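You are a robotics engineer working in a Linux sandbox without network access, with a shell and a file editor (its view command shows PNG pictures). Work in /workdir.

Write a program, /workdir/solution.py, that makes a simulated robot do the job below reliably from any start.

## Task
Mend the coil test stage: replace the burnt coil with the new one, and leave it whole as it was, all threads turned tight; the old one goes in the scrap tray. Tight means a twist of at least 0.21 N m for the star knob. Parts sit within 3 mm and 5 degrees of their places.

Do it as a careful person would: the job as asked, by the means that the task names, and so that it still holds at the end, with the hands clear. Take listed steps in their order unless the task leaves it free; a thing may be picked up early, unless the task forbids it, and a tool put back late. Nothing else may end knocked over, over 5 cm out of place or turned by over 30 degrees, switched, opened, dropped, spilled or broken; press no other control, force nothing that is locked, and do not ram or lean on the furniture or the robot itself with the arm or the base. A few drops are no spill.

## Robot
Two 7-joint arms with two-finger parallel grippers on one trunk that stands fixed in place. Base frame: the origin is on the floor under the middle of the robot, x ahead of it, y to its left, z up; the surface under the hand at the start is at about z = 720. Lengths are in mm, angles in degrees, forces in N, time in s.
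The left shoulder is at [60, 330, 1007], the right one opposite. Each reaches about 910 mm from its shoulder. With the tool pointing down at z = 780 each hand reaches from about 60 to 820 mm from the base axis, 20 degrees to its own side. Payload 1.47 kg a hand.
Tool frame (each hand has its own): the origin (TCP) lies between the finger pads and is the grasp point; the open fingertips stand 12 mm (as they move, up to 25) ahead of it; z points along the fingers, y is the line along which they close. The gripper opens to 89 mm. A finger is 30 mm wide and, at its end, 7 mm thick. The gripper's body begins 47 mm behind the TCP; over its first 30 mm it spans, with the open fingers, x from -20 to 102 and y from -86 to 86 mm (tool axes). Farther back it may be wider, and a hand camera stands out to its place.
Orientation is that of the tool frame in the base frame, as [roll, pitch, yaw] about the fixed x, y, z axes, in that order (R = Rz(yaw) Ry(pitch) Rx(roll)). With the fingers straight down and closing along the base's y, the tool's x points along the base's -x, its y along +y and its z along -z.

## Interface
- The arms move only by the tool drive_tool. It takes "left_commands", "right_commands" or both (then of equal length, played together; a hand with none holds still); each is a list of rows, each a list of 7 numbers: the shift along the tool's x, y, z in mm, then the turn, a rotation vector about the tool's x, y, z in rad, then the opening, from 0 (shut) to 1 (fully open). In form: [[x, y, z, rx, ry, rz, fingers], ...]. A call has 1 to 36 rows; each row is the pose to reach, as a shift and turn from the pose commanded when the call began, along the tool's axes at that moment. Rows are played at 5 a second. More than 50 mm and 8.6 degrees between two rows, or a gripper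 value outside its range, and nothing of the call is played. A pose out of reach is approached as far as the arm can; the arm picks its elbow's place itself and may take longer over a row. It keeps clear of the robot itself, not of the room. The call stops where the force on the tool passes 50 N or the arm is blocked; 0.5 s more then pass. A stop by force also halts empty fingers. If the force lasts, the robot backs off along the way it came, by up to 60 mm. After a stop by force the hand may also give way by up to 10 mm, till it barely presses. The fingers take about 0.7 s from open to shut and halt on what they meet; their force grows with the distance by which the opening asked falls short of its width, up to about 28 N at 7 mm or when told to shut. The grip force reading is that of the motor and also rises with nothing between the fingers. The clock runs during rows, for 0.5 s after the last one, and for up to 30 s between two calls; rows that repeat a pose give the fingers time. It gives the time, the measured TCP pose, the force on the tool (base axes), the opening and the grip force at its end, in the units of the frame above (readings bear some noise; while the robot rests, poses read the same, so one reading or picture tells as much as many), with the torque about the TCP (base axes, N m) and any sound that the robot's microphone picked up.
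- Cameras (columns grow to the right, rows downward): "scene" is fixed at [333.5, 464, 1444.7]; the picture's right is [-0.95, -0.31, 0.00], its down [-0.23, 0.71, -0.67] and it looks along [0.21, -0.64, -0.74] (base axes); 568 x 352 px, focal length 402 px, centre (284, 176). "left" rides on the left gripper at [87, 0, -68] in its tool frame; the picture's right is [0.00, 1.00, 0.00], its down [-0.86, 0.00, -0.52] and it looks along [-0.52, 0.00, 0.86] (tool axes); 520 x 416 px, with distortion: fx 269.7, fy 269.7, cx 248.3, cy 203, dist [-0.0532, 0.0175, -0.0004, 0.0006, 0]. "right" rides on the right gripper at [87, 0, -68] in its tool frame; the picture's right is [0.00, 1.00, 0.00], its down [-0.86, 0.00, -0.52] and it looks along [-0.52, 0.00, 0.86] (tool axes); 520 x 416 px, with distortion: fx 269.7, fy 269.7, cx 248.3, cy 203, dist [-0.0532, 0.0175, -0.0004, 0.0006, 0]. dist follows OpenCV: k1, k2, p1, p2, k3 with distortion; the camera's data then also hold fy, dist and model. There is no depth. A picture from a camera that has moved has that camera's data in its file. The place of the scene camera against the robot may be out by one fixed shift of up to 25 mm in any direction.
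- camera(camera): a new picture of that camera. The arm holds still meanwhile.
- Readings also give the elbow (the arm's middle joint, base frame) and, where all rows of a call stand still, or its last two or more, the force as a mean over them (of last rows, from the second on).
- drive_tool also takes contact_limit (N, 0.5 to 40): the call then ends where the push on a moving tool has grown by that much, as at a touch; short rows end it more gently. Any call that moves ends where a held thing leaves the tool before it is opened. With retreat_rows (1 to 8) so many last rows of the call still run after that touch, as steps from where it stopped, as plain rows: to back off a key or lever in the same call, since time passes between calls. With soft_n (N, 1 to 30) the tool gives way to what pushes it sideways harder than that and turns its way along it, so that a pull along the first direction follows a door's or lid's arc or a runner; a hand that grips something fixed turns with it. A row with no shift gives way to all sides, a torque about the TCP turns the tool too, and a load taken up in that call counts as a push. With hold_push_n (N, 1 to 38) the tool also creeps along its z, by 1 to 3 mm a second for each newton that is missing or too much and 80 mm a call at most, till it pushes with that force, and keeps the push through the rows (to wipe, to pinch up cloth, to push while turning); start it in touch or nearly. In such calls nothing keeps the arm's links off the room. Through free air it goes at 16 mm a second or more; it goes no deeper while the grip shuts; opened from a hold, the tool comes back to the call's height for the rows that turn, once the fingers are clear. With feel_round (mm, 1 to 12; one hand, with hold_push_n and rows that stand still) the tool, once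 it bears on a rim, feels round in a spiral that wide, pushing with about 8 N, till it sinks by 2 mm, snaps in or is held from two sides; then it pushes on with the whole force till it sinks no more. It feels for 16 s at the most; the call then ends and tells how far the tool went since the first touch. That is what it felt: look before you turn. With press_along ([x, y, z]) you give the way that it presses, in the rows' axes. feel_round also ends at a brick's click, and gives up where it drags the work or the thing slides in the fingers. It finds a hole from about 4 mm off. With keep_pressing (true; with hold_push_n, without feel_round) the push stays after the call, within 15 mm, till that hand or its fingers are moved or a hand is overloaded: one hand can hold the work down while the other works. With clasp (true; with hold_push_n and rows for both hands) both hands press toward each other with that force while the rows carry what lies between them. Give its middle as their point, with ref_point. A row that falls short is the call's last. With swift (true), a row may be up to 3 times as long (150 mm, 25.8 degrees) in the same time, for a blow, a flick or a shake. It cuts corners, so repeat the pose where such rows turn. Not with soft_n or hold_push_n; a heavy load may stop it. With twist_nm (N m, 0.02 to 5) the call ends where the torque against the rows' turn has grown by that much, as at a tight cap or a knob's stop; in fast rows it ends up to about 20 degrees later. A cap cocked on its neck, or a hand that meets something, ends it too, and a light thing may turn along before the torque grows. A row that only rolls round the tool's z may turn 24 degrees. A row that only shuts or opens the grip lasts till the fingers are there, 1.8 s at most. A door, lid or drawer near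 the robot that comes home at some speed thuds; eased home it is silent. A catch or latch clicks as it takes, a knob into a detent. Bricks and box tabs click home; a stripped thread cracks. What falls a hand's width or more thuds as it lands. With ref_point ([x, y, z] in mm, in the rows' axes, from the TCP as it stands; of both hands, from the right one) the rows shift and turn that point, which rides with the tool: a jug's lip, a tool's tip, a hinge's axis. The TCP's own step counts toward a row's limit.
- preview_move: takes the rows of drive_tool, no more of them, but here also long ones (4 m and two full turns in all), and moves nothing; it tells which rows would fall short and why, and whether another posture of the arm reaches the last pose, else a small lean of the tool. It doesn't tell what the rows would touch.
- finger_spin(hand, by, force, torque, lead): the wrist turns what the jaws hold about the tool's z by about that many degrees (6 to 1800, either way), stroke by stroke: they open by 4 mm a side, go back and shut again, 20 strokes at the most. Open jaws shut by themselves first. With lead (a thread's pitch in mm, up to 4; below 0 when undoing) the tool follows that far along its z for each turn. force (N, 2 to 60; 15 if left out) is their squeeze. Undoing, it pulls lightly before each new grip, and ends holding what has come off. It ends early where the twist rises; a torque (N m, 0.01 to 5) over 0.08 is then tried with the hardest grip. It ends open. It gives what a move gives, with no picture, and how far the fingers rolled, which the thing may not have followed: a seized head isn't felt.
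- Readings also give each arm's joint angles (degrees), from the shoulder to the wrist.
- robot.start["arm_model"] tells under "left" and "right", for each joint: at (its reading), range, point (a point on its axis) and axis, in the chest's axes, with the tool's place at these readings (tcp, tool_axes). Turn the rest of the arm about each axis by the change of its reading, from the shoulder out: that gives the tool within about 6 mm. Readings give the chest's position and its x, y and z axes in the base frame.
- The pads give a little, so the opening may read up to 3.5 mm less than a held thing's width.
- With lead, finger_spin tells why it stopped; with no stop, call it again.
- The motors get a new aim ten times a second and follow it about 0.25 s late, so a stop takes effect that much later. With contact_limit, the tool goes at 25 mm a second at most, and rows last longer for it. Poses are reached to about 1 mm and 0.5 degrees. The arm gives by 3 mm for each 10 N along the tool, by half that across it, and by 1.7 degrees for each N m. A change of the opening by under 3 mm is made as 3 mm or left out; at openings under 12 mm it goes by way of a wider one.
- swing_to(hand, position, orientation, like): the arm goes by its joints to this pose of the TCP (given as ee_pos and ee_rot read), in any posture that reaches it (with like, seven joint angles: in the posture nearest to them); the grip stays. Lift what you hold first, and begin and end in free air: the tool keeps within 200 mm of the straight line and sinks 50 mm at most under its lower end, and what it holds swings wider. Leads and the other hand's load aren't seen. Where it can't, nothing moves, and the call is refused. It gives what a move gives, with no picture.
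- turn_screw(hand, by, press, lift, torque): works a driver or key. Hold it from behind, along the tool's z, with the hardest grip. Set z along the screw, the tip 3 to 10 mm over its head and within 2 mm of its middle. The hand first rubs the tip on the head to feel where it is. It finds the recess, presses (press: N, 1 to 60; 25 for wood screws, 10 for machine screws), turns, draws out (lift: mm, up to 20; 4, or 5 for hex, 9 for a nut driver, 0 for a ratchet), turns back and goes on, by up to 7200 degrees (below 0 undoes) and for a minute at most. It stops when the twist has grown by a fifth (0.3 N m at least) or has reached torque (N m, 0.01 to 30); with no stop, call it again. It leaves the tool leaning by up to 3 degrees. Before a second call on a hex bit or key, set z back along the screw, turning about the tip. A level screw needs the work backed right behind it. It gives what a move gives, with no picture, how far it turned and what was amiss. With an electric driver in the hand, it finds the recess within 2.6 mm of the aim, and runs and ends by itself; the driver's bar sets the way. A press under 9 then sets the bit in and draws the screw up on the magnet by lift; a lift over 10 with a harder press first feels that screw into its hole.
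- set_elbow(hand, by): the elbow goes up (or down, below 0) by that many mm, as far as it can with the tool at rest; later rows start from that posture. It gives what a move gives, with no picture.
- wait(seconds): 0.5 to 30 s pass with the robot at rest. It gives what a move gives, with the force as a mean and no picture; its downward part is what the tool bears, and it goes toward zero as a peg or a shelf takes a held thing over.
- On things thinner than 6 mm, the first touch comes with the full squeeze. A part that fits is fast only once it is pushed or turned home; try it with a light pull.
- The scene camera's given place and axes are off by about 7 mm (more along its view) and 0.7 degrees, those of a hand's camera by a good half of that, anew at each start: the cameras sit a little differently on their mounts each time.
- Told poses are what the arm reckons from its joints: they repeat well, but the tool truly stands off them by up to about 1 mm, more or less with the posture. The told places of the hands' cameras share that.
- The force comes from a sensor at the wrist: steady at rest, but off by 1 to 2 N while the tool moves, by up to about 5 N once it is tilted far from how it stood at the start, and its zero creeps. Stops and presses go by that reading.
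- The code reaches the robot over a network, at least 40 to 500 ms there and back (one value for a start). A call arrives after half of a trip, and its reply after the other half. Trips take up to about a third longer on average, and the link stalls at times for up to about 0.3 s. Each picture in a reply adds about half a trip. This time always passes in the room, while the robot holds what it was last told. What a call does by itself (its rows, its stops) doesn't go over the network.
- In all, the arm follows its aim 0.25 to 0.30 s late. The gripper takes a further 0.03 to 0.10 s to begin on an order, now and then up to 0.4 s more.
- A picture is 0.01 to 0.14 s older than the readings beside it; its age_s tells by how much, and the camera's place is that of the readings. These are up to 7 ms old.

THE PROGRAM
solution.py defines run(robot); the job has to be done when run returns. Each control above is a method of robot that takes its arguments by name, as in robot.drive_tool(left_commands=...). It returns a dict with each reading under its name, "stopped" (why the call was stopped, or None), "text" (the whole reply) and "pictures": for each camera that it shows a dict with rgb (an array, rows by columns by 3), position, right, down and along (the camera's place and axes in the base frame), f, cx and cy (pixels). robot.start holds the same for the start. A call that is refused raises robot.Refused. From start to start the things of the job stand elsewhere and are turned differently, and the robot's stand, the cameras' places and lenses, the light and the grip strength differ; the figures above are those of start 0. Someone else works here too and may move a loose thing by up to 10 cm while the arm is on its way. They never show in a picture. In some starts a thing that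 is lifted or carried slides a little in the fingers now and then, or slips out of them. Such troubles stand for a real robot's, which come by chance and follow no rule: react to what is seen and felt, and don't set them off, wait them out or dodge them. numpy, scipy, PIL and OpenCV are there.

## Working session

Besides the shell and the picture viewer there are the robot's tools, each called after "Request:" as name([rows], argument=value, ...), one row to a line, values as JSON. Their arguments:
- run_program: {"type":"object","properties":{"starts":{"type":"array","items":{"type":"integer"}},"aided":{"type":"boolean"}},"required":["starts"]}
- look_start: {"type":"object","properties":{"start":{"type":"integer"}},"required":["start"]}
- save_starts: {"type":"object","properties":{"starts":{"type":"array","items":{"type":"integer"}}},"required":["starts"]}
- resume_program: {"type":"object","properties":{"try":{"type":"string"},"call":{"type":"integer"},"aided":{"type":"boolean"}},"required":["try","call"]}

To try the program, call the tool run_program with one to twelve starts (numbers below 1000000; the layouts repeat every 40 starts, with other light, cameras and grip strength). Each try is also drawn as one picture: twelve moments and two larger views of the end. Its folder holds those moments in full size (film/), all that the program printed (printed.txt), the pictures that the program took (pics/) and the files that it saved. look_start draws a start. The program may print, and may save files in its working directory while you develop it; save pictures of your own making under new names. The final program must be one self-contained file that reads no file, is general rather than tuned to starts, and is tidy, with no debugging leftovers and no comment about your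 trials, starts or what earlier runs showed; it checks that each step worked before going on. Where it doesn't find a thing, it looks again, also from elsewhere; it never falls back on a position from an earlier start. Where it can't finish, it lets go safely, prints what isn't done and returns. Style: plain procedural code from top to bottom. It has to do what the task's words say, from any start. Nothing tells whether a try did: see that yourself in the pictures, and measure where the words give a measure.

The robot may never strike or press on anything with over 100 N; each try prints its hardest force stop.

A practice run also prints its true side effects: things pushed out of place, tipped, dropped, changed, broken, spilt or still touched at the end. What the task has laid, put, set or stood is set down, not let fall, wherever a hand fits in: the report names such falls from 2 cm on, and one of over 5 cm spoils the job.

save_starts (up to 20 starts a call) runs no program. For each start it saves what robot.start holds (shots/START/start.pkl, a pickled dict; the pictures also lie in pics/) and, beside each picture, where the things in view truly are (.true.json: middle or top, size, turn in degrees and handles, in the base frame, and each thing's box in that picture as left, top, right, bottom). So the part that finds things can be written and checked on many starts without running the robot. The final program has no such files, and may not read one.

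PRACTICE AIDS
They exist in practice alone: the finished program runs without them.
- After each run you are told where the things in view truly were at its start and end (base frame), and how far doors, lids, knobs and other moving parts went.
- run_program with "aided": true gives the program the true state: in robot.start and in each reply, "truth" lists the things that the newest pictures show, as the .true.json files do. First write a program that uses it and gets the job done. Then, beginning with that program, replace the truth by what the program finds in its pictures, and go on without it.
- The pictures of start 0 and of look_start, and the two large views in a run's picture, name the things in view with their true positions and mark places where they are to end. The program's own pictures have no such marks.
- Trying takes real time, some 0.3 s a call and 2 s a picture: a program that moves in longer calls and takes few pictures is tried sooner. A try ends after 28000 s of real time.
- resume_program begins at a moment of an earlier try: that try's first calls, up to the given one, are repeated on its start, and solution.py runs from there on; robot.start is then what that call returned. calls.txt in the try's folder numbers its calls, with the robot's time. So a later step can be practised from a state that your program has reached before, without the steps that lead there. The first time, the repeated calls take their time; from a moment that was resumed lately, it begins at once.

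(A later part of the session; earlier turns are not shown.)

```bash
cd /workdir && cat src/1_head.py src/5_job.py
```

```text
"""Mend the coil test stage.

The two star knobs are undone and parked, the clamp is lifted off, the burnt coil goes
into the scrap tray and the new one into the cradle; then clamp and knobs go back and
the knobs are turned tight. Things are found by fitting the outlines of simple solid
models to the hand cameras' pictures.

Lengths are in mm and angles in degrees. A pose is a 4 x 4 matrix in the base frame.
"""
import cv2
import numpy as np
from numpy.linalg import inv, norm
from scipy.spatial.transform import Rotation

TABLE = 720.0
UP = np.array([0.0, 0.0, 1.0])
SIDE = {'right': 1, 'left': -1}

# Each material as log(red / green), log(green / blue) and log brightness against the table.
TONES = {'table': (0.19, 0.16, 0.0), 'wood': (0.15, 0.18, 0.45), 'steel': (-0.02, -0.05, 0.25),
         'white': (0.06, 0.08, 0.4), 'orange': (0.59, 0.58, 0.0), 'copper': (0.55, 0.58, -0.2),
         'red': (0.97, 0.11, -0.2), 'brass': (0.22, 0.6, -0.1), 'dark': (0.05, 0.02, -0.8),
         'cradle': (0.05, 0.02, -0.8), 'burnt': (0.1, 0.06, -0.9), 'hand': (0.03, 0.03, -0.7),
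         'shiny': (0.1, 0.1, 0.3)}
TONE_WEIGHTS = np.array([2.0, 2.0, 1.0], np.float32)

# How far a fit may move a thing: along and about x, y and z.
RESTING = (30, 30, 0.01, 0.01, 0.01, 30)
TUMBLED = (30, 30, 15, 20, 20, 30)
SEATED = (2, 2, 0.01, 0.01, 0.01, 2)
THREADED = (1, 1, 6, 0.01, 0.01, 20)
GRIPPED = (3, 2, 8, 0.01, 0.01, 1)
PIVOTED = (3, 2, 8, 0.5, 8, 1)

CLEAR = TABLE + 106    # what is carried stays above this, and so above the stage's knobs
HOVER = 45             # the last look is taken this far above a grasp
SEEN = 0.65            # the least score of a fit that counts as seeing a thing
SURE = 0.85            # a score that leaves no doubt
PITCH = 1.25           # of the knobs' thread
TRAVEL = 7.2           # of a knob on its thread
TIGHT = 0.33           # N m aimed for; 0.21 is asked

arms = {}      # per hand: opening, what it holds, and the camera's mount correction
things = {}    # per name: solids, pose, and the way it rests and is gripped
job = {}       # the robot, its last readings and what is known of the table


class Mishap(Exception):
    """A step didn't go as it should."""


# ---------------------------------------------------------------- poses

def shifted(position, yaw=0.0):
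    """The upright pose at a position."""
    return twist([*position, 0, 0, yaw])


def twist(step):
    """The pose given by a shift and a rotation vector."""
    pose = np.eye(4)
    pose[:3, 3] = step[:3]
    pose[:3, :3] = Rotation.from_rotvec(np.radians(step[3:])).as_matrix()
    return pose


def rotation_vector(pose):
    return Rotation.from_matrix(pose[:3, :3]).as_rotvec()


def apply(pose, points):
    return np.asarray(points, float) @ pose[:3, :3].T + pose[:3, 3]


def heading(pose):
    """The turn about the vertical, read from the pose's y axis."""
    return np.degrees(np.arctan2(-pose[0, 1], pose[1, 1]))


def tilt_of(pose):
    return np.degrees(np.arctan2(norm(pose[:2, 2]), pose[2, 2]))


def nearest_turn(angle, to, period=360.0):
    return to + (angle - to + period / 2) % period - period / 2


# ---------------------------------------------------------------- solid models

def prism(material, corners, low, high, along='z', spacing=3.0):
    """A convex solid: its face planes, and points on its edges with their two faces."""
    corners = np.asarray(corners, float)
    count = len(corners)
    sides = np.roll(corners, -1, 0) - corners
    outward = np.c_[sides[:, 1], -sides[:, 0], np.zeros(count)] / norm(sides, axis=1)[:, None]
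    normals = np.r_[outward, [-UP, UP]]
    low, high = sorted((low, high))
    edges = []
    for i, corner in enumerate(corners):
        for start, run, other in (([*corner, low], [*sides[i], 0], count),
                                  ([*corner, high], [*sides[i], 0], count + 1),
                                  ([*corner, low], [0, 0, high - low], (i - 1) % count)):
            run = np.array(run, float)
            pieces = max(round(norm(run) / spacing), int(norm(run) > 1))
            edges += [[start + run * (k + 0.5) / pieces, run / norm(run), normals[i], normals[other]]
                      for k in range(pieces)]
    order = [0, 1, 2] if along == 'z' else [0, 2, 1]
    return {'material': material, 'normals': normals[:, order], 'edges': np.array(edges)[:, :, order],
            'offsets': np.r_[(outward[:, :2] * corners).sum(1), -low, high]}


def box(material, xs, ys, zs, spacing=3.0):
    (x0, x1), (y0, y1) = sorted(xs), sorted(ys)
    return prism(material, [(x0, y0), (x1, y0), (x1, y1), (x0, y1)], *zs, spacing=spacing)


def polygon(radius, count, x=0.0, y=0.0):
    """A regular polygon whose sides lie at the radius."""
    angles = (np.arange(count) + 0.5) * 2 * np.pi / count
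    return np.c_[np.cos(angles), np.sin(angles)] * radius / np.cos(np.pi / count) + [x, y]


def placed(solids, pose):
    moved = []
    for solid in solids:
        normals, edges = solid['normals'] @ pose[:3, :3].T, solid['edges'] @ pose[:3, :3].T
        edges[:, 0] += pose[:3, 3]
        moved.append({'material': solid['material'], 'normals': normals, 'edges': edges,
                      'offsets': solid['offsets'] + normals @ pose[:3, 3]})
    return moved


def lowest(solids):
    return min(solid['edges'][:, 0, 2].min() for solid in solids)


def overlap(solids, others):
    """How deep two sets of solids reach into each other; below 0 where they stay apart."""
    deepest = -np.inf
    for first, second in ((solids, others), (others, solids)) if others else ():
        points = np.concatenate([solid['edges'][:, 0] for solid in first]).T
        for solid in second:
            deepest = max(deepest, (solid['offsets'][:, None] - solid['normals'] @ points).min(0).max())
    return deepest


def table_solids():
    return [box('table', (0, 2000), (-2000, 2000), (TABLE - 200, TABLE), 2000)]


def stage_solids():
    """Board, cradle, rails, end stops, posts and studs; the rails run along y."""
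    rail = [(-18, 12), (18, 12), (18, 36.5), (11.4, 41), (-11.4, 41), (-18, 36.5)]
    solids = [box('wood', (-77.9, 77.9), (-139.8, 139.8), (0, 11.8), 6),
              box('cradle', (-33, 33), (-22.5, 22.5), (12, 16))]
    for side in (-1, 1):
        solids += [box('cradle', (side * 29, side * 33), (-22.5, 22.5), (12, 30)),
                   prism('steel', rail, side * 22.6, side * 130.2, 'y', 5),
                   box('orange', (-17.8, 17.8), (side * 130.2, side * 135.8), (12, 48.8)),
                   prism('shiny', polygon(8, 8, side * 53), 12, 66, spacing=8),
                   prism('shiny', polygon(4, 8, side * 53), 66, 82, spacing=8)]
    return solids


def knob_solids():
    """Hub, five-lobed star and the ends of the brass bush, about the knob's middle."""
    lobes = np.radians(90 + np.arange(5) * 72)
    return ([prism('dark', polygon(8.2, 12), -9, 0), prism('dark', polygon(12, 10), 0, 9)]
            + [prism('dark', polygon(5.3, 10, 10.1 * np.cos(a), 10.1 * np.sin(a)), 0, 9) for a in lobes]
            + [prism('brass', polygon(5.9, 20), end * 9, end * 9.2) for end in (-1, 1)])


def clamp_solids():
    """Bar along x, cross bar and grip block, about the clamp's middle."""
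    return [box('orange', (-64.8, 64.8), (-10, 10), (-13, -5)),
            box('orange', (-4.8, 4.8), (-22.8, 22.8), (-13, -5)),
            box('orange', (-12.8, 12.8), (-6.8, 6.8), (-5, 13))]


def coil_solids(flange, winding):
    """Winding and two eight-sided flanges; the axis runs along y."""
    return ([prism(winding, polygon(19, 24), -18.3, 18.3, 'y')]
            + [prism(flange, polygon(24.6, 8), side * 18.3, side * 21.9, 'y') for side in (-1, 1)])


def tray_solids():
    solids = [box('red', (-54, 54), (-54, 54), (0, 4), 6)]
    for side in (-1, 1):
        solids += [box('red', (side * 53, side * 56.5), (-55, 55), (2, 30), 6),
                   box('red', (-55, 55), (side * 53, side * 56.5), (2, 30), 6)]
    return solids


def fingertip(gap):
    """How far the fingertips stand ahead of the TCP; the fingers swing on 55 mm links."""
    return np.sqrt(55 ** 2 - (gap / 2 - 9) ** 2) - 30


def hand_solids(gap):
    """Wrist, gripper body and camera, then the fingers and their links, in the tool frame."""
    tip = fingertip(gap)
    solids = [box('hand', (-50, 50), (-50, 50), (-250, -120), 10),
              box('hand', (-20, 20), (-86, 86), (-120, -47), 10),
              box('hand', (20, 102), (-25, 25), (-120, -47), 10)]
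    for side in (-1, 1):
        for width, thickness, back, front in ((15.5, 8, 60, 0), (15.5, 13, 60, 15), (20, 42, 80, 38)):
            solids.append(box('hand', (-width, width), (side * (gap / 2 + 0.7), side * (gap / 2 + thickness)),
                              (tip - back, tip - front), 8))
    return solids


# ---------------------------------------------------------------- picking up

def grasp_point(name, pose, yaw, lean):
    """Where the TCP goes to grip a thing at a pose; a leaning finger's corner stays up."""
    thing = things[name]
    pads = apply(pose, thing['point']) + 8 * np.sin(np.radians(abs(lean))) * UP
    return pads - (fingertip(thing['width']) - thing['depth']) * tool_pose(pads, yaw, lean)[:3, 2]


def facing(name):
    """The yaw at which the jaws sit flat on a thing; leaning the hand then raises one that has toppled."""
    pose = things[name]['pose']
    if 30 < things[name]['tilt'] < 180:
        return np.degrees(np.arctan2(-pose[1, 2], -pose[0, 2]))
    return heading(pose) + things[name]['swivel']


def grip_step(name):
    """The turn between grips on a thing. A toppled knob or coil can be drawn out of a corner with any."""
    return 15 if things[name]['tilt'] > 30 and name != 'clamp' else things[name]['period']


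def plain_grip(name):
    return upright(name) and not things[name]['swivel']


def righting(name):
    """How far the hand has to lean to set a thing upright."""
    return 0 if things[name]['swivel'] else things[name]['tilt']


def serves(hand, name, pose, yaw, lean):
    """Whether a hand can grip a thing at a pose and lift it from there."""
    position = grasp_point(name, pose, yaw, lean)
    return reaches(hand, position + (CLEAR + things[name]['height'] - pose[2, 3]) * UP, yaw, lean)


def plan_strokes(name):
    """The hand, lean, middle yaw and length of the strokes that turn a knob on its stud."""
    pose = seat(name)
    hand = min(SIDE, key=lambda side: norm(pose[:3, 3] - shoulder(side)) - 5 * SIDE[side])
    middle = middle_yaw(hand, pose[:3, 3])
    for lean, span in ((0, 216), (-6, 144), (-10, 144), (-10, 108), (-14, 108), (-14, 72)):
        if all(serves(hand, name, pose, middle + part * span, lean) for part in (-0.6, 0.6)):
            return hand, lean, middle, span
    raise Mishap(f'the {name} is out of reach')


def suits(name, hand, lean, goal):
    """Whether a hand that takes a thing up at a lean can bring it straight to its goal."""
    if not plain_grip(name):
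        return False
    if 'knob' in name and (goal is not None or on_seat(name)):
        return (hand, lean) == plan_strokes(name)[:2]
    return goal is None or serves(hand, name, goal, -180 * SIDE[hand], lean)


def approaches(name, goal):
    """The hands, yaws and leans that reach a thing, each with its effort; righting it wants room to lean."""
    thing, step = things[name], grip_step(name)
    for hand in SIDE:
        middle = middle_yaw(hand, place(name))
        yaws = nearest_turn(facing(name), middle, step) + step * np.arange(-10, 11)
        for lean in range(24 if righting(name) else 0, -31, -2):
            detour = 60 * (not suits(name, hand, lean, goal)) + 4 * arms[hand]['resting']
            for yaw in yaws[np.abs(yaws - middle) < 150]:
                askew = min(abs(nearest_turn(yaw - facing(name), 0, thing['period'])), 50)
                failed = sum(abs(nearest_turn(yaw - other, 0)) < 15 for other in thing['failed'])
                if serves(hand, name, thing['pose'], yaw, lean):
                    yield abs(yaw - middle) / 30 - lean + detour + askew + 40 * failed, hand, yaw, lean


def plan_grasp(name, goal):
    """Choose the grip on a thing that is easiest and least cramped, and tell its hand, yaw and lean."""
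    thing, least, best = things[name], np.inf, None
    obstacles = scenery(name) + solids_of(name) + table_solids()
    for choice in thing['grips']:
        thing.update(choice)
        for effort, hand, yaw, lean in sorted(approaches(name, goal)):
            if effort < least:
                pose = tool_pose(grasp_point(name, thing['pose'], yaw, lean), yaw, lean)
                effort += 20 * max(0, overlap(placed(hand_solids(thing['opening']), pose), obstacles) + 1.5)
            if effort < least:
                least, best = effort, (choice, hand, yaw, lean)
    if best is None:
        raise Mishap(f'the {name} is out of reach')
    thing.update(best[0])
    return best[1:]


def hover_over(name, goal):
    """Bring a hand above a thing and see that it still lies as thought: the hand, yaw and lean."""
    thing = things[name]
    for _ in range(5):
        if thing['lost']:
            search(name)
        hand, yaw, lean = plan_grasp(name, goal)
        before, state = place(name), (thing['tilt'], on_seat(name))
        above = grasp_point(name, thing['pose'], yaw, min(lean, 0)) + HOVER * UP
        open_fingers(hand, thing['opening'])
        travel(hand, within_reach(hand, above, yaw, min(lean, 0)), yaw, min(lean, 0))
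        if not locate(look(hand), name):
            thing['misses'].append(before)
        elif norm(place(name) - before) < 10 and (thing['tilt'], on_seat(name)) == state:
            flat = nearest_turn(facing(name), yaw, grip_step(name))
            if abs(flat - yaw) < 25:
                return hand, flat, lean
    raise Mishap(f"the {name} can't be made out from close by")


def come_down(hand, name, yaw, lean):
    """Lower the open fingers round a thing; they may end a little early on what lies beside it."""
    position = grasp_point(name, things[name]['pose'], yaw, lean)
    cross_to(hand, position + 30 * UP, yaw, lean)
    cross_to(hand, position + 5 * UP, yaw, lean)
    if move(hand, position, yaw, lean, step=2, contact_limit=6):
        position[2] = stance(hand)[0][2] + 1.5
    settle(hand, position, yaw, lean, 0.8)


def close_on(hand, name):
    """Shut the fingers and check that a thing of the right width is between them."""
    thing = things[name]
    arms[hand]['opening'] = 0
    drive(hand, np.zeros((2, 6)))
    gap = reading(hand, 'finger_gap')
    if not (-4 < gap - thing['width'] < 3 if plain_grip(name) else gap > 7):
        open_fingers(hand, thing['opening'])
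        move(hand, stance(hand)[0] + HOVER * UP, step=15)
        raise Mishap(f'the fingers missed the {name}')


def take_hold(hand, name):
    arms[hand].update(holds=name, in_hand=inv(tool(hand)) @ things[name]['pose'], lean=stance(hand)[2])


def ease_off(hand):
    """Give way to the sideways force on the tool."""
    command('wait', seconds=0.5)
    move(hand, stance(hand)[0] + (0.1 * reading(hand, 'contact_force') * [1, 1, 0]).clip(-1, 1))


def lift(hand, by):
    """Draw the held thing straight up, easing off sideways where it binds."""
    name, top = arms[hand]['holds'], stance(hand)[0][2] + by
    for _ in range(4):
        if not move(hand, np.array([*stance(hand)[0][:2], top]), step=4, contact_limit=12):
            return
        ease_off(hand)
    open_fingers(hand, things[name]['opening'])
    things[name]['lost'] = True
    raise Mishap(f'the {name} is stuck')


def take_up(name, goal=None):
    """Take a thing up: the hand that holds it, and whether that grip will do at the goal."""
    hand, yaw, lean = hover_over(name, goal)
    will_do = suits(name, hand, lean, goal)
    if 'knob' in name and on_seat(name):
        unscrew(hand, name)
    else:
        things[name]['failed'].append(yaw)
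        come_down(hand, name, yaw, lean)
        close_on(hand, name)
        things[name].update(failed=[], misses=[])
        take_hold(hand, name)
        lift(hand, things[name]['entry'] + 5)
    return hand, will_do


def fetch(name, goal):
    """Take a thing up for its goal; one that lies badly is first laid better. Tell which hand holds it."""
    for _ in range(6):
        hand, will_do = take_up(name, goal)
        if will_do:
            return hand
        put_on_table(hand)
    raise Mishap(f"the {name} can't be set upright")


# ---------------------------------------------------------------- setting down

def level_lean(hand):
    """The lean that brings the held thing upright, or as near to that as the table allows."""
    arm = arms[hand]
    held, tilt = arm['in_hand'], righting(arm['holds'])
    lean = arm['lean'] - tilt if tilt else np.degrees(np.arctan2(-held[0, 2], -held[2, 2]))
    return float(np.clip(lean, -55, 20))


def carrying_stance(hand, position, yaw):
    """The tool's position, yaw and lean that hold the thing level at a position."""
    lean = level_lean(hand)
    return position - tool_pose(position, yaw, lean)[:3, :3] @ arms[hand]['in_hand'][:3, 3], yaw, lean


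def load_solids(hand, yaw):
    """The solids of the held thing and of the hand, were the thing to stand on the origin."""
    thing = things[arms[hand]['holds']]
    pose = tool_pose(*carrying_stance(hand, np.zeros(3), yaw))
    pose[2, 3] -= lowest(placed(thing['solids'], pose @ arms[hand]['in_hand']))
    return placed(thing['solids'], pose @ arms[hand]['in_hand']), placed(hand_solids(thing['opening']), pose), pose


def touch_down(hand, position, yaw, lean, start, within):
    """Lower the tool from some way above a position till its load bears: how far above it that is."""
    cross_to(hand, position + start * UP, yaw, lean)
    settle(hand, position + start * UP, yaw, lean, within)
    if not move(hand, stance(hand)[0] - (start + 10) * UP, step=1.5, contact_limit=4):
        raise Mishap(f"nothing bears the {arms[hand]['holds']}")
    return stance(hand)[0][2] - position[2]


def let_go(hand, level):
    """Open the fingers, back off and see how the thing has come to lie; its origin should be at a level."""
    name = arms[hand]['holds']
    thing = things[name]
    open_fingers(hand, thing['opening'])
    thing.update(pose=shifted((*place(name)[:2], level), heading(thing['pose'])), lost=bool(thing['tilt']))
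    move(hand, stance(hand)[0] + HOVER * UP, step=15)
    if thing['tilt']:
        cross_to(hand, np.array([*place(name)[:2], travel_height(hand)]), stance(hand)[1], 0)
    if not locate(look(hand), name):
        raise Mishap(f"the {name} isn't where it was set down")


def set_down(hand, point, yaw):
    """Set the held thing down on a point of a level surface."""
    name, lean = arms[hand]['holds'], level_lean(hand)
    position = point + load_solids(hand, yaw)[2][:3, 3]
    if things[name]['tilt']:
        cross_to(hand, np.array([*position[:2], CLEAR + 50]), yaw, 0)
    if touch_down(hand, position, yaw, lean, 20, 2) > 13:
        raise Mishap(f'something lies under the {name}')
    let_go(hand, point[2] + things[name]['height'])


def put_on_table(hand):
    """Set the held thing down on a bare spot. A hand that has to lean far does so toward its own side."""
    name, lean = arms[hand]['holds'], level_lean(hand)
    yaw, wanted = -180 * SIDE[hand], apply(things['stage']['pose'], things[name]['parking'])
    if lean < -16:
        yaw, wanted = -90 * SIDE[hand], np.array([place('stage')[0] - 190, -60 * SIDE[hand], TABLE])
    (load, gripper, pose), obstacles = load_solids(hand, yaw), scenery(name) + job['blocked']
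    for point in bare_spots(wanted, load):
        if (reaches(hand, np.array([*(point + pose[:3, 3])[:2], CLEAR + 50]), yaw, lean)
                and overlap(placed(load, shifted(point)), obstacles) < -35
                and overlap(placed(gripper, shifted(point)), obstacles) < -12):
            try:
                return set_down(hand, point, yaw)
            finally:
                if arms[hand]['holds']:
                    job['blocked'] += placed(load, shifted(point))
    raise Mishap(f'there is no room on the table for the {name}')


def tray_goal():
    return shifted(place('tray') + 29 * UP)


def put_in_tray(hand):
    """Set the held thing down in the middle of the tray."""
    yaw = -180 * SIDE[hand]
    for _ in range(3):
        before = place('tray')
        cross_to(hand, *carrying_stance(hand, np.array([*before[:2], CLEAR + 25]), yaw))
        if not locate(look(hand), 'tray'):
            break
        if norm(place('tray') - before) < 15:
            return set_down(hand, place('tray') + 4 * UP, yaw)
    raise Mishap("the tray isn't where it was")


def hold_over_seat(hand, height, yaw):
    """Bring the held thing to a height above its seat, and see there how it sits in the fingers."""
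    name = arms[hand]['holds']
    cross_to(hand, *carrying_stance(hand, seat(name)[:3, 3] + height * UP, yaw))
    look(hand)
    if not arms[hand]['sees_load']:
        raise Mishap(f"the {name} doesn't sit in the fingers as it should")


def square_yaw(hand):
    """The yaw that lines the held thing up with its seat."""
    name = arms[hand]['holds']
    yaw = stance(hand)[1] + heading(seat(name)) - heading(things[name]['pose'])
    return nearest_turn(yaw, -180 * SIDE[hand], 180)


def centre_in_cradle(hand):
    """A coil has play across the cradle. Its height is known once it bears, so a look shows how it lies."""
    name = arms[hand]['holds']
    found = sighting(look(hand), name, seat(name), [RESTING])
    aside = (inv(seat(name)) @ found['pose'])[0, 3]
    if found['score'] > SEEN and 1 < abs(aside) < 5:
        move(hand, stance(hand)[0] + 0.5 * UP - aside * seat(name)[:3, 0], contact_limit=8)


def put_on_stage(hand):
    """Lower the held coil or clamp into its seat, feeling to either side where it doesn't enter."""
    name = arms[hand]['holds']
    entry = things[name]['entry']
    nudges = [(0, 0), (0, 0), (0, 0.7), (0, -0.7), (0, 1.4), (0, -1.4)]
    if name == 'clamp':
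        nudges = [(0, 0), (0, 0), (1.2, 0), (-1.2, 0), (0, 1.2), (0, -1.2)]
    for nudge in nudges:
        hold_over_seat(hand, entry + 14, square_yaw(hand))
        goal = apply(seat(name), (*nudge, 0))
        high = touch_down(hand, *carrying_stance(hand, goal, square_yaw(hand)), entry + 5, 0.4)
        for _ in range(3):
            if 2.5 < high < entry - 3:
                ease_off(hand)
                move(hand, stance(hand)[0] - (high + 4) * UP, step=1.5, contact_limit=6)
                high = place(name)[2] - goal[2]
        if high < 6:
            if 'coil' in name:
                centre_in_cradle(hand)
            return let_go(hand, goal[2])
        lift(hand, entry + 5 - high)
    raise Mishap(f"the {name} doesn't go into its seat")


# ---------------------------------------------------------------- turning the knobs

def turn(hand, angle, lean, pace, pivot=(0, 0, 16.5), **limits):
    """Turn about the vertical through a point of the tool frame; shut fingers follow the thread.

    It tells whether a limit ended the turn, and how far the hand went.
    """
    axis = tool_pose((0, 0, 0), 0, lean)[2, :3]
    lead = PITCH / 360 if arms[hand]['opening'] == 0 else 0
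    count = int(abs(angle) / pace) + 1
    rows = []
    for part in angle * np.arange(1, count + 1) / count:
        spin = np.radians(part) * axis
        rows.append([*(pivot - Rotation.from_rotvec(spin).apply(pivot) + lead * part * axis), *spin])
    before = stance(hand)[1]
    stopped = drive(hand, np.round(rows, 6), **limits)
    if stopped and not limits:
        raise Mishap(f'the {hand} arm was {stopped}')
    return bool(stopped), abs(stance(hand)[1] - before)


def grip_again(hand, name, rise, yaw, lean):
    """Open, turn back to a yaw and grip a knob that stands some way up its stud.

    It tells the wrist's torque about the vertical before the fingers shut.
    """
    open_fingers(hand, things[name]['opening'])
    turn(hand, yaw - stance(hand)[1], lean, 8 if lean else 22)
    things[name]['pose'] = shifted(seat(name)[:3, 3] + rise * UP, yaw)
    move(hand, grasp_point(name, things[name]['pose'], yaw, lean), yaw, lean)
    idle = reading(hand, 'wrist_torque')[2]
    close_on(hand, name)
    return idle


def comes_off(hand):
    """Pull lightly on the gripped knob; one that is off its thread comes up."""
    return not move(hand, stance(hand)[0] + 10 * UP, step=2, contact_limit=6)


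def unscrew(hand, name):
    """Turn a knob off its stud, with the hand above it, till it can be lifted."""
    _, lean, middle, span = plan_strokes(name)
    yaw = nearest_turn(facing(name), middle - span / 2, 36)
    rise = float(np.clip(place(name)[2] - seat(name)[2, 3], 0, TRAVEL))
    things[name]['pose'] = shifted(seat(name)[:3, 3] + rise * UP)
    come_down(hand, name, yaw, lean)
    for _ in range(3200 // span):
        grip_again(hand, name, rise, yaw, lean)
        turn(hand, span, lean, 8 if lean else 22)
        rise = min(rise + PITCH * span / 360, TRAVEL)
        things[name]['pose'] = shifted(seat(name)[:3, 3] + rise * UP, yaw + span)
        take_hold(hand, name)
        if comes_off(hand):
            return
        arms[hand]['holds'] = None
    open_fingers(hand, things[name]['opening'])
    raise Mishap(f"the {name} doesn't come off")


def start_thread(hand, yaw, span):
    """Set the held knob on its stud and give it a first turn that takes."""
    name = arms[hand]['holds']
    for nudge in ((0, 0), (0, 0), (1.5, 0), (-1.5, 0), (0, 1.5), (0, -1.5)):
        hold_over_seat(hand, 22, yaw)
        if abs(touch_down(hand, *carrying_stance(hand, apply(seat(name), (*nudge, TRAVEL)), yaw), 7, 0.4)) < 5:
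            move(hand, stance(hand)[0] - 0.6 * UP, contact_limit=8)
            turn(hand, -span, stance(hand)[2], 8, arms[hand]['in_hand'][:3, 3], twist_nm=0.15)
        if not comes_off(hand):
            return
    raise Mishap(f"the {name} doesn't take on its thread")


def tighten(hand, lean, idle):
    """Turn on in small steps till the twist is high enough; tell the most that the knob took."""
    most = last = 0
    for _ in range(18):
        turn(hand, -3, lean, 8)
        last, before = reading(hand, 'wrist_torque')[2] - idle, last
        most = max(most, (last + before) / 2)
        if most >= TIGHT:
            break
    return most


def screw_on(hand):
    """Screw the held knob down on its stud till it is tight."""
    name = arms[hand]['holds']
    _, lean, middle, span = plan_strokes(name)
    yaw = middle + span / 2
    start_thread(hand, yaw, span)
    turned, snug, twist_held = span, False, 0
    for _ in range(3200 // span):
        rise = max(TRAVEL - PITCH * turned / 360, 0)
        idle = grip_again(hand, name, rise, yaw, lean)
        if snug:
            twist_held = tighten(hand, lean, idle)
            snug = twist_held > 0.15
            if twist_held >= TIGHT:
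                break
        else:
            snug, angle = turn(hand, -span, lean, 7 if lean or rise < 1.5 else 22, twist_nm=0.11)
            turned += angle
    take_hold(hand, name)
    let_go(hand, seat(name)[2, 3] + rise)
    if twist_held < 0.26 or rise > 2:
        raise Mishap(f"the {name} doesn't go down tight")
    print(f'The {name} is tight at {twist_held:.2f} N m.')


# ---------------------------------------------------------------- the job

def is_home(name):
    """Whether a thing sits in its seat as closely as the task asks."""
    off = inv(seat(name)) @ things[name]['pose']
    askew = 0 if 'knob' in name else abs(nearest_turn(heading(off), 0, 180))
    return on_seat(name) and norm(off[:2, 3]) < 2.9 and abs(off[2, 3]) < 2.9 and askew < 4


def in_tray(name):
    inside = apply(inv(things['tray']['pose']), place(name))
    return not things[name]['lost'] and np.abs(inside[:2]).max() < 40 and inside[2] < 35


def park(name):
    put_on_table(take_up(name)[0])


def scrap(name):
    if things['tray']['lost']:
        search('tray')
    put_in_tray(fetch(name, tray_goal()))
    if not in_tray(name):
        raise Mishap(f"the {name} isn't in the tray")


def mount(name):
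    hand = fetch(name, seat(name))
    if 'knob' in name:
        screw_on(hand)
    else:
        put_on_stage(hand)
    if not is_home(name):
        raise Mishap(f"the {name} doesn't sit right")


def empty_hands():
    """Set down whatever a hand still holds."""
    for hand, arm in arms.items():
        for _ in range(4):
            if arm['holds']:
                try:
                    put_on_table(hand)
                except (Mishap, job['robot'].Refused) as mishap:
                    print(f'Trouble while setting down: {mishap}.')


def attempt(action, *names):
    """Do a step, and after a mishap do it again; tell whether it worked."""
    for _ in range(8):
        try:
            action(*names)
            return True
        except (Mishap, job['robot'].Refused) as mishap:
            print(f'Trouble: {mishap}.')
            empty_hands()
    return False


def run(robot):
    job.update(robot=robot, readings=robot.start, blocked=[])
    for hand in SIDE:
        arms[hand] = {'opening': 89, 'holds': None, 'resting': False}
    steps = [('find the stage, the tray and the new coil', survey),
             ('take the near knob off', park, 'near knob'),
             ('take the far knob off', park, 'far knob'),
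             ('take the clamp off', park, 'clamp'),
             ('put the burnt coil in the tray', scrap, 'burnt coil'),
             ('seat the new coil', mount, 'new coil'),
             ('put the clamp back', mount, 'clamp'),
             ('screw the far knob tight', mount, 'far knob'),
             ('screw the near knob tight', mount, 'near knob')]
    while steps and attempt(*steps[0][1:]):
        steps.pop(0)
    if all([attempt(rest, hand) for hand in SIDE]):
        attempt(raise_hands)
    print('Not done: ' + '; '.join(step[0] for step in steps) + '.' if steps else 'The stage is mended.')
```

```bash
cd /workdir && cat src/2_vision.py src/3_arm.py
```

```text
# ---------------------------------------------------------------- fitting models to pictures

def make_view(picture, mount, tool, gap):
    """A picture without distortion, with its camera's pose and the hand that shows in it."""
    lens = np.array([[picture['f'], 0, picture['cx']],
                     [0, picture.get('fy', picture['f']), picture['cy']], [0, 0, 1.0]])
    distortion = np.array(picture.get('dist', np.zeros(5)), float)
    rgb = cv2.undistort(np.ascontiguousarray(picture['rgb']), lens, distortion).astype(np.float32)
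    red, green, blue = np.log(rgb + 8).transpose(2, 0, 1)
    told = shifted(picture['position'])
    axes = np.array([picture['right'], picture['down'], picture['along']]).T
    told[:3, :3] = Rotation.from_matrix(axes).as_matrix()
    return {'rgb': rgb, 'lens': lens, 'told': told, 'camera': told @ mount,
            'tone': np.dstack([red - green, green - blue, np.log(rgb.mean(2) + 8)]),
            'hand': placed(hand_solids(gap)[3:], tool)}


def project(view, points):
    seen = apply(inv(view['camera']), points) @ view['lens'].T
    return seen[..., :2] / np.maximum(seen[..., 2:], 1)


def in_picture(view, pixels):
    height, width = view['rgb'].shape[:2]
    return ((pixels > 4) & (pixels < [width - 5, height - 5])).all(-1)


def on_level(view, pixel, height):
    """Where the ray through a pixel meets a level plane."""
    eye, ray = view['camera'][:3, 3], view['camera'][:3, :3] @ inv(view['lens']) @ [*pixel, 1]
    return eye + ray * (height - eye[2]) / min(ray[2], -1e-3)


def sample(image, pixels):
    """The image's values at a table of pixel positions."""
    pixels = pixels.astype(np.float32)
    return cv2.remap(image, pixels[..., 0], pixels[..., 1], cv2.INTER_LINEAR,
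                     borderMode=cv2.BORDER_REPLICATE)


def first_hit(solids, eye, rays):
    """For each ray the number of the solid that it meets first, or -1."""
    depth, hit = np.full(len(rays), np.inf), np.full(len(rays), -1)
    for number, solid in enumerate(solids):
        rate = solid['normals'] @ rays.T + 1e-12
        crossing = (solid['offsets'] - solid['normals'] @ eye)[:, None] / rate
        enter = np.where(rate < 0, crossing, -np.inf).max(0)
        leave = np.where(rate > 0, crossing, np.inf).min(0)
        nearer = (0 < enter) & (enter < leave) & (enter < depth)
        depth[nearer], hit[nearer] = enter[nearer], number
    return hit


def outline(view, solids, others):
    """The visible outline of solids: points, pixels, outward normals and the change of tone."""
    eye = view['camera'][:3, 3]
    everything = solids + others + view['hand']
    materials = np.array([solid['material'] for solid in everything] + ['table'])
    tones = np.array([TONES[material] for material in materials]) * TONE_WEIGHTS
    edges = np.concatenate([solid['edges'] for solid in solids])
    owner = np.repeat(np.arange(len(solids)), [len(solid['edges']) for solid in solids])
    facing = np.einsum('nk,nfk->nf', edges[:, 0] - eye, edges[:, 2:])
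    rim = (facing.prod(1) < 0) & (materials[owner] != 'shiny')
    edges, owner = edges[rim], owner[rim]
    points, rays = edges[:, 0], edges[:, 0] - eye
    outward = np.cross(edges[:, 1], rays)
    outward *= (np.sign((outward * edges[:, 2:].sum(1)).sum(1)) / norm(outward, axis=1))[:, None]
    margin = outward * 2 * norm(rays, axis=1)[:, None] / view['lens'][0, 0]
    probes = np.r_[rays - 0.05 * margin, rays - margin, rays + margin]
    on, inside, outside = first_hit(everything, eye, probes).reshape(3, -1)
    pixels = project(view, points)
    normals = (project(view, points + 0.1 * edges[:, 1]) - pixels)[:, ::-1] * [1, -1]
    sense = np.sign((normals * (project(view, points + outward) - pixels)).sum(1))
    normals *= (sense / (norm(normals, axis=1) + 1e-9))[:, None]
    change = tones[owner] - tones[outside]
    covered = (on >= len(solids)) | ~in_picture(view, pixels)
    keep = ((on == owner) & (materials[inside] == materials[owner]) & ~covered
            & (norm(change, axis=1) > 0.4) & (materials[outside] != 'shiny'))
    return {'points': points[keep], 'pixels': pixels[keep], 'normals': normals[keep],
            'change': change[keep], 'shown': 1 - covered.mean()}


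def agreement(view, line, shifts, span=1.8):
    """From 0 to 1: how well an edge runs along the shifted outline, with about the due change of tone."""
    pixels, out = line['pixels'][:, None] + shifts, span * line['normals'][:, None]
    across, along = [(sample(view['tone'], pixels - way) - sample(view['tone'], pixels + way)) * TONE_WEIGHTS
                     for way in (out, out[..., ::-1] * [1, -1])]
    size = norm(across, axis=2) + 1e-6
    alike = np.einsum('nsk,nk->ns', across, line['change']) / size / norm(line['change'], axis=1)[:, None]
    factors = size / 0.3, 1.6 * (1 - norm(along, axis=2) / size), (alike + 0.5) / 0.8
    return np.clip(factors, 0, 1).prod(0)


def best_shift(view, line, reach):
    """The shift in the picture that suits an outline best, and how well it does."""
    steps = np.linspace(-reach, reach, 23)
    shifts = np.stack(np.meshgrid(steps, steps), -1).reshape(-1, 2)
    scores = agreement(view, line, shifts[None], max(1.8, reach / 12)).mean(0)
    return shifts[scores.argmax()], scores.max()


def edge_offsets(view, line, reach):
    """For each outline point, how far out its edge lies in the picture and how sure that is."""
    steps = np.arange(-reach - 1, reach + 1.1, 0.5)
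    shifts = steps[None, :, None] * line['normals'][:, None]
    colours = sample(view['rgb'], line['pixels'][:, None] + shifts)
    steps, suits = steps[2:-2], agreement(view, line, shifts[:, 2:-2])
    strength = norm(colours[:, 4:] - colours[:, :-4], axis=2) * suits
    peak = (strength * np.exp(-0.5 * (steps / reach) ** 2)).argmax(1).clip(1, len(steps) - 2)
    rows = np.arange(len(peak))
    before, top, after = (strength[rows, peak + k] for k in (-1, 0, 1))
    fine = 0.25 * (before - after) / np.minimum(before - 2 * top + after, -1e-6)
    return steps[peak] + fine.clip(-0.5, 0.5), suits[rows, peak] * (top > 0.9 * np.maximum(before, after))


def outline_rates(view, line, frame):
    """How far each outline point moves outward for unit steps along and about a frame's axes."""
    moves = [frame @ twist(0.01 * unit) @ inv(frame) for unit in np.eye(6)]
    return np.array([((project(view, apply(move, line['points'])) - line['pixels'])
                      * line['normals']).sum(1) / 0.01 for move in moves]).T


def robust_step(rates, offsets, trust, slack, so_far, spread):
    """Least squares that discounts stray edges and holds the total step within its slack."""
    prior, step = 4 / np.square(slack), np.zeros(len(slack))
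    for widen in (4, 2, 1, 1, 1):
        weights = trust / (1 + ((offsets - rates @ step) / (widen * spread)) ** 2)
        step = np.linalg.solve(rates.T * weights @ rates + np.diag(prior),
                               rates.T * weights @ offsets - prior * so_far)
    return step


def fit(view, solids, pose, others, slack=RESTING, axes=np.eye(4), search=12):
    """Move a model till its outline lies on the picture's edges: the pose and a score up to 1."""
    so_far = np.zeros(6)
    for reach in (search, 5, 3, 3, 2, 2, None):
        line = outline(view, placed(solids, pose), others)
        if len(line['points']) < 20 or line['shown'] < 0.3:
            return pose, 0.0
        if reach is None:
            across = np.array([-0.6, 0, 0.6])[None, :, None] * line['normals'][:, None]
            return pose, agreement(view, line, across).max(1).mean()
        if reach == search:
            offsets, trust = line['normals'] @ best_shift(view, line, search)[0], 1.0
        else:
            offsets, trust = edge_offsets(view, line, reach)
        frame = axes.copy()
        frame[:3, 3] = pose[:3, 3]
        step = robust_step(outline_rates(view, line, frame), offsets, trust, slack, so_far, reach / 4)
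        pose, so_far = frame @ twist(step) @ inv(frame) @ pose, so_far + step


def blobs(view, colour, known):
    """Middles and areas of the patches of a colour, apart from those that known solids account for."""
    red, yellow, light = cv2.GaussianBlur(view['tone'], (0, 0), 0.8).transpose(2, 0, 1)
    gloomy = light + red + yellow < np.median(light + red + yellow) - 0.6
    mask, materials = {'red': ((red > 0.55) & (yellow < 0.6 * red), ()),
                       'orange': ((red > 0.33) & (yellow > 0.3) & (yellow > 0.55 * red), ('orange', 'copper')),
                       'dark': (gloomy, ('dark', 'cradle', 'burnt', 'hand')),
                       'burnt': (gloomy, ('dark', 'hand'))}[colour]
    mask = cv2.morphologyEx(mask.astype(np.uint8), cv2.MORPH_CLOSE, np.ones((7, 7)))
    for solid in known + view['hand']:
        if solid['material'] in materials:
            hull = cv2.convexHull(project(view, solid['edges'][:, 0]).clip(-9999, 9999).astype(np.int32))
            cv2.polylines(cv2.fillConvexPoly(mask, hull, 0), [hull], True, 0, 3)
    _, _, stats, middles = cv2.connectedComponentsWithStats(mask)
    return zip(map(tuple, middles[1:]), stats[1:, cv2.CC_STAT_AREA])


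def supported(view, solids, pose, others):
    """The poses along the line of sight at which a model lies on the table or on other things."""
    ray = view['camera'][:3, 3] - pose[:3, 3]
    poses, height, blocked = [], 0, True
    while height < 90:
        raised = shifted(ray * height / ray[2]) @ pose
        depth = overlap(placed(solids, raised), others) - 3.5
        if blocked and depth < 0:
            poses.append(raised)
        blocked = depth >= 0
        height += max(4, -depth * ray[2] / norm(ray))
    return poses


def calibrate(views, solids, others, start, ahead):
    """Fit a camera's mount and the stage's pose together to views from several sides: these and a score.

    The fit begins with the camera some way ahead of its told place.
    """
    slack, so_far = np.array([4, 4, 8, 0.4, 0.4, 0.4, *RESTING]), ahead * np.eye(12)[2]
    for reach in (None, 8, 5, 3, 3, 2, 2):
        pose, rates, offsets, trust = start @ twist(so_far[6:]), [], [], []
        for view in views:
            view['camera'] = view['told'] @ twist(so_far[:6])
            line = outline(view, placed(solids, pose), placed(others, pose))
            if reach is None:
                found = line['normals'] @ best_shift(view, line, 24)[0], np.ones(len(line['points']))
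            else:
                found = edge_offsets(view, line, reach)
            rates.append(np.c_[-outline_rates(view, line, view['camera']), outline_rates(view, line, pose)])
            offsets.append(found[0])
            trust.append(found[1])
        so_far += robust_step(np.concatenate(rates), np.concatenate(offsets), np.concatenate(trust),
                              slack, so_far, (reach or 12) / 4)
    good = (np.abs(np.concatenate(offsets)) < 1.2) * np.concatenate(trust)
    return {'mount': twist(so_far[:6]), 'pose': start @ twist(so_far[6:]), 'score': good.mean()}


# ---------------------------------------------------------------- moving an arm

def command(control, **arguments):
    reply = getattr(job['robot'], control)(**arguments)
    if 'right_ee_pos' in reply:
        job['readings'] = reply
    return reply


def reading(hand, name):
    return np.array(job['readings'][f'{hand}_{name}'], float)


def tool(hand):
    """The tool's measured pose."""
    pose = shifted(reading(hand, 'ee_pos'))
    pose[:3, :3] = Rotation.from_euler('xyz', reading(hand, 'ee_rot'), degrees=True).as_matrix()
    return pose


def tool_pose(position, yaw, lean):
    """Fingers down. At yaw 0 the camera is toward the robot; a lean below 0 raises the camera."""
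    pose = shifted(position)
    pose[:3, :3] = Rotation.from_euler('ZXY', [180 + yaw, 180, -lean], degrees=True).as_matrix()
    return pose


def shoulder(hand):
    return np.array([60.0, -330.0 * SIDE[hand], 1007.0])


def middle_yaw(hand, position):
    """The yaw in the middle of the wrist's range, at which the camera is on the far side."""
    away = position - shoulder(hand)
    return np.degrees(np.arctan2(away[1], away[0])) - 180 * SIDE[hand]


def stance(hand):
    """The tool's position, yaw and lean; the last joint tells which way round the wrist is wound."""
    pose = tool(hand)
    wound = middle_yaw(hand, pose[:3, 3]) - SIDE[hand] * reading(hand, 'joint angles')[6]
    return pose[:3, 3], nearest_turn(heading(pose), wound), -np.degrees(np.arcsin(pose[2, 0]))


def reaches(hand, position, yaw, lean):
    """Whether the wrist, 247 behind the TCP and 76 to the side, is well within the arm's length."""
    along = tool_pose(position, yaw, lean)[:3, 2]
    back = shoulder(hand) - (position - 247 * along)
    return np.hypot(norm(np.cross(back, along)) - 76, back @ along) < 634


def within_reach(hand, position, yaw, lean):
    """The position, drawn toward the shoulder as far as need be."""
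    position = np.array(position, float)
    while not reaches(hand, position, yaw, lean):
        position += 0.005 * (shoulder(hand) - position) * [1, 1, 0]
    return position


def drive(hand, rows, **limits):
    """Play rows and tell why they stopped, if they did. A held thing is kept track of."""
    arm = arms[hand]
    rows = [[*map(float, row), arm['opening'] / 89] for row in rows]
    stopped = command('drive_tool', **{f'{hand}_commands': rows}, **limits)['stopped']
    name = arm['holds']
    if name:
        things[name]['pose'] = tool(hand) @ arm['in_hand']
        if 'left the tool' in (stopped or '') or reading(hand, 'finger_gap') < 7:
            things[name]['lost'] = True
            open_fingers(hand, things[name]['opening'])
            raise Mishap(f'the {name} slipped out of the fingers')
    return stopped


def open_fingers(hand, opening):
    if arms[hand]['opening'] != opening:
        arms[hand].update(opening=opening, holds=None)
        drive(hand, np.zeros((2, 6)))


def move(hand, position, yaw=None, lean=None, step=40.0, **limits):
    """Go straight to a pose. With a limit, tell whether it ended at a touch."""
    for _ in range(4):
        start, (here, old_yaw, old_lean) = tool(hand), stance(hand)
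        yaw, lean = old_yaw if yaw is None else yaw, old_lean if lean is None else lean
        slant = np.degrees(rotation_vector(inv(tool_pose(here, old_yaw, old_lean)) @ start))
        swerve = np.hypot(yaw - old_yaw, lean - old_lean) + norm(slant)
        count = int(max(norm(position - here) / step, swerve / 7.5)) + 1
        rows = []
        for part in np.arange(1, min(count, 36) + 1) / count:
            pose = tool_pose(here + (position - here) * part, old_yaw + (yaw - old_yaw) * part,
                             old_lean + (lean - old_lean) * part)
            row = inv(start) @ pose @ twist([0, 0, 0, *slant * (1 - part)])
            rows.append([*row[:3, 3], *rotation_vector(row)])
        stopped = drive(hand, rows, **limits)
        if stopped and not limits:
            raise Mishap(f'the {hand} arm was {stopped}')
        here, now_yaw, now_lean = stance(hand)
        if stopped or count <= 36 and norm([*(position - here), yaw - now_yaw, lean - now_lean]) < 10:
            return bool(stopped)
    raise Mishap(f"the {hand} arm doesn't reach its pose")


def settle(hand, position, yaw, lean, within):
    """Correct the pose till the tool rests close to it."""
    for _ in range(5):
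        command('wait', seconds=0.5)
        here, now_yaw, now_lean = stance(hand)
        if norm((here - position) * [1, 1, 0.4]) < within and np.hypot(now_yaw - yaw, now_lean - lean) < 0.8:
            return
        move(hand, position, yaw, lean, step=10)
    if norm(stance(hand)[0] - position) > 4:
        raise Mishap(f"the {hand} arm doesn't reach its pose")


def travel_height(hand):
    """The height of the TCP at which the fingers and their load pass over the stage."""
    name = arms[hand]['holds']
    hangs = tool(hand)[2, 3] - lowest(solids_of(name)) if name else 0
    return CLEAR + max(hangs, 30)


def fly(hand, position, yaw, lean):
    """Move at a safe height. A turn that would overstretch the arm is made nearer to the shoulder."""
    here, old_yaw, old_lean = stance(hand)
    if not all(reaches(hand, here + (position - here) * part, old_yaw + (yaw - old_yaw) * part,
                       old_lean + (lean - old_lean) * part) for part in (0.2, 0.35, 0.5, 0.65, 0.8)):
        away = (position - shoulder(hand)) * [1, 1, 0]
        nearer = position - away * max(0, 1 - 520 / norm(away))
        move(hand, nearer)
        move(hand, nearer, yaw, lean)
    move(hand, position, yaw, lean)


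def cross_to(hand, position, yaw, lean):
    """Go up, across and carefully down to a pose."""
    here, old_yaw, old_lean = stance(hand)
    safe = travel_height(hand)
    if norm((position - here)[:2]) > 15 or np.hypot(yaw - old_yaw, lean - old_lean) > 20:
        if here[2] < safe - 2:
            move(hand, np.array([*here[:2], safe]))
        fly(hand, np.array([*position[:2], max(position[2], safe)]), yaw, lean)
        if position[2] >= safe - 2:
            return
    if position[2] >= min(safe - 2, stance(hand)[0][2] + 5):
        move(hand, position, yaw, lean)
    elif move(hand, position, yaw, lean, step=5, contact_limit=8):
        move(hand, stance(hand)[0] + 20 * UP)
        raise Mishap(f'the {hand} hand met something on its way down')


def travel(hand, position, yaw, lean):
    """Cross to a pose with the other hand out of the way."""
    other = 'left' if hand == 'right' else 'right'
    if not arms[other]['resting']:
        rest(other)
    arms[hand]['resting'] = False
    cross_to(hand, np.array(position, float), yaw, lean)


def swing(hand, position, yaw):
    """Take the elbow-up posture that leaves the wrist half a turn to either side."""
    bearing = SIDE[hand] * middle_yaw(hand, position) + 180
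    angles = Rotation.from_matrix(tool_pose(position, yaw, 0)[:3, :3]).as_euler('xyz', degrees=True)
    command('swing_to', hand=hand, position=position.tolist(), orientation=angles.tolist(),
            like=[float(angle) for angle in (bearing, 10, 0, 100, 0, 70, bearing - 180 - SIDE[hand] * yaw)])


def rest(hand):
    """Withdraw a hand to its own side, well above the table."""
    position, yaw = np.array([420.0, -400.0 * SIDE[hand], TABLE + 280]), -180.0 * SIDE[hand]
    cross_to(hand, position, yaw, 0)
    if abs(reading(hand, 'joint angles')[2]) > 30:
        swing(hand, position, yaw)
    arms[hand]['resting'] = True


def raise_hands():
    """Bring both hands high up in front of the robot, from where they overlook the table."""
    for hand in ('left', 'right'):
        swing(hand, np.array([470.0, -220.0 * SIDE[hand], TABLE + 290]), -12.0 * SIDE[hand])
        arms[hand]['resting'] = False
```

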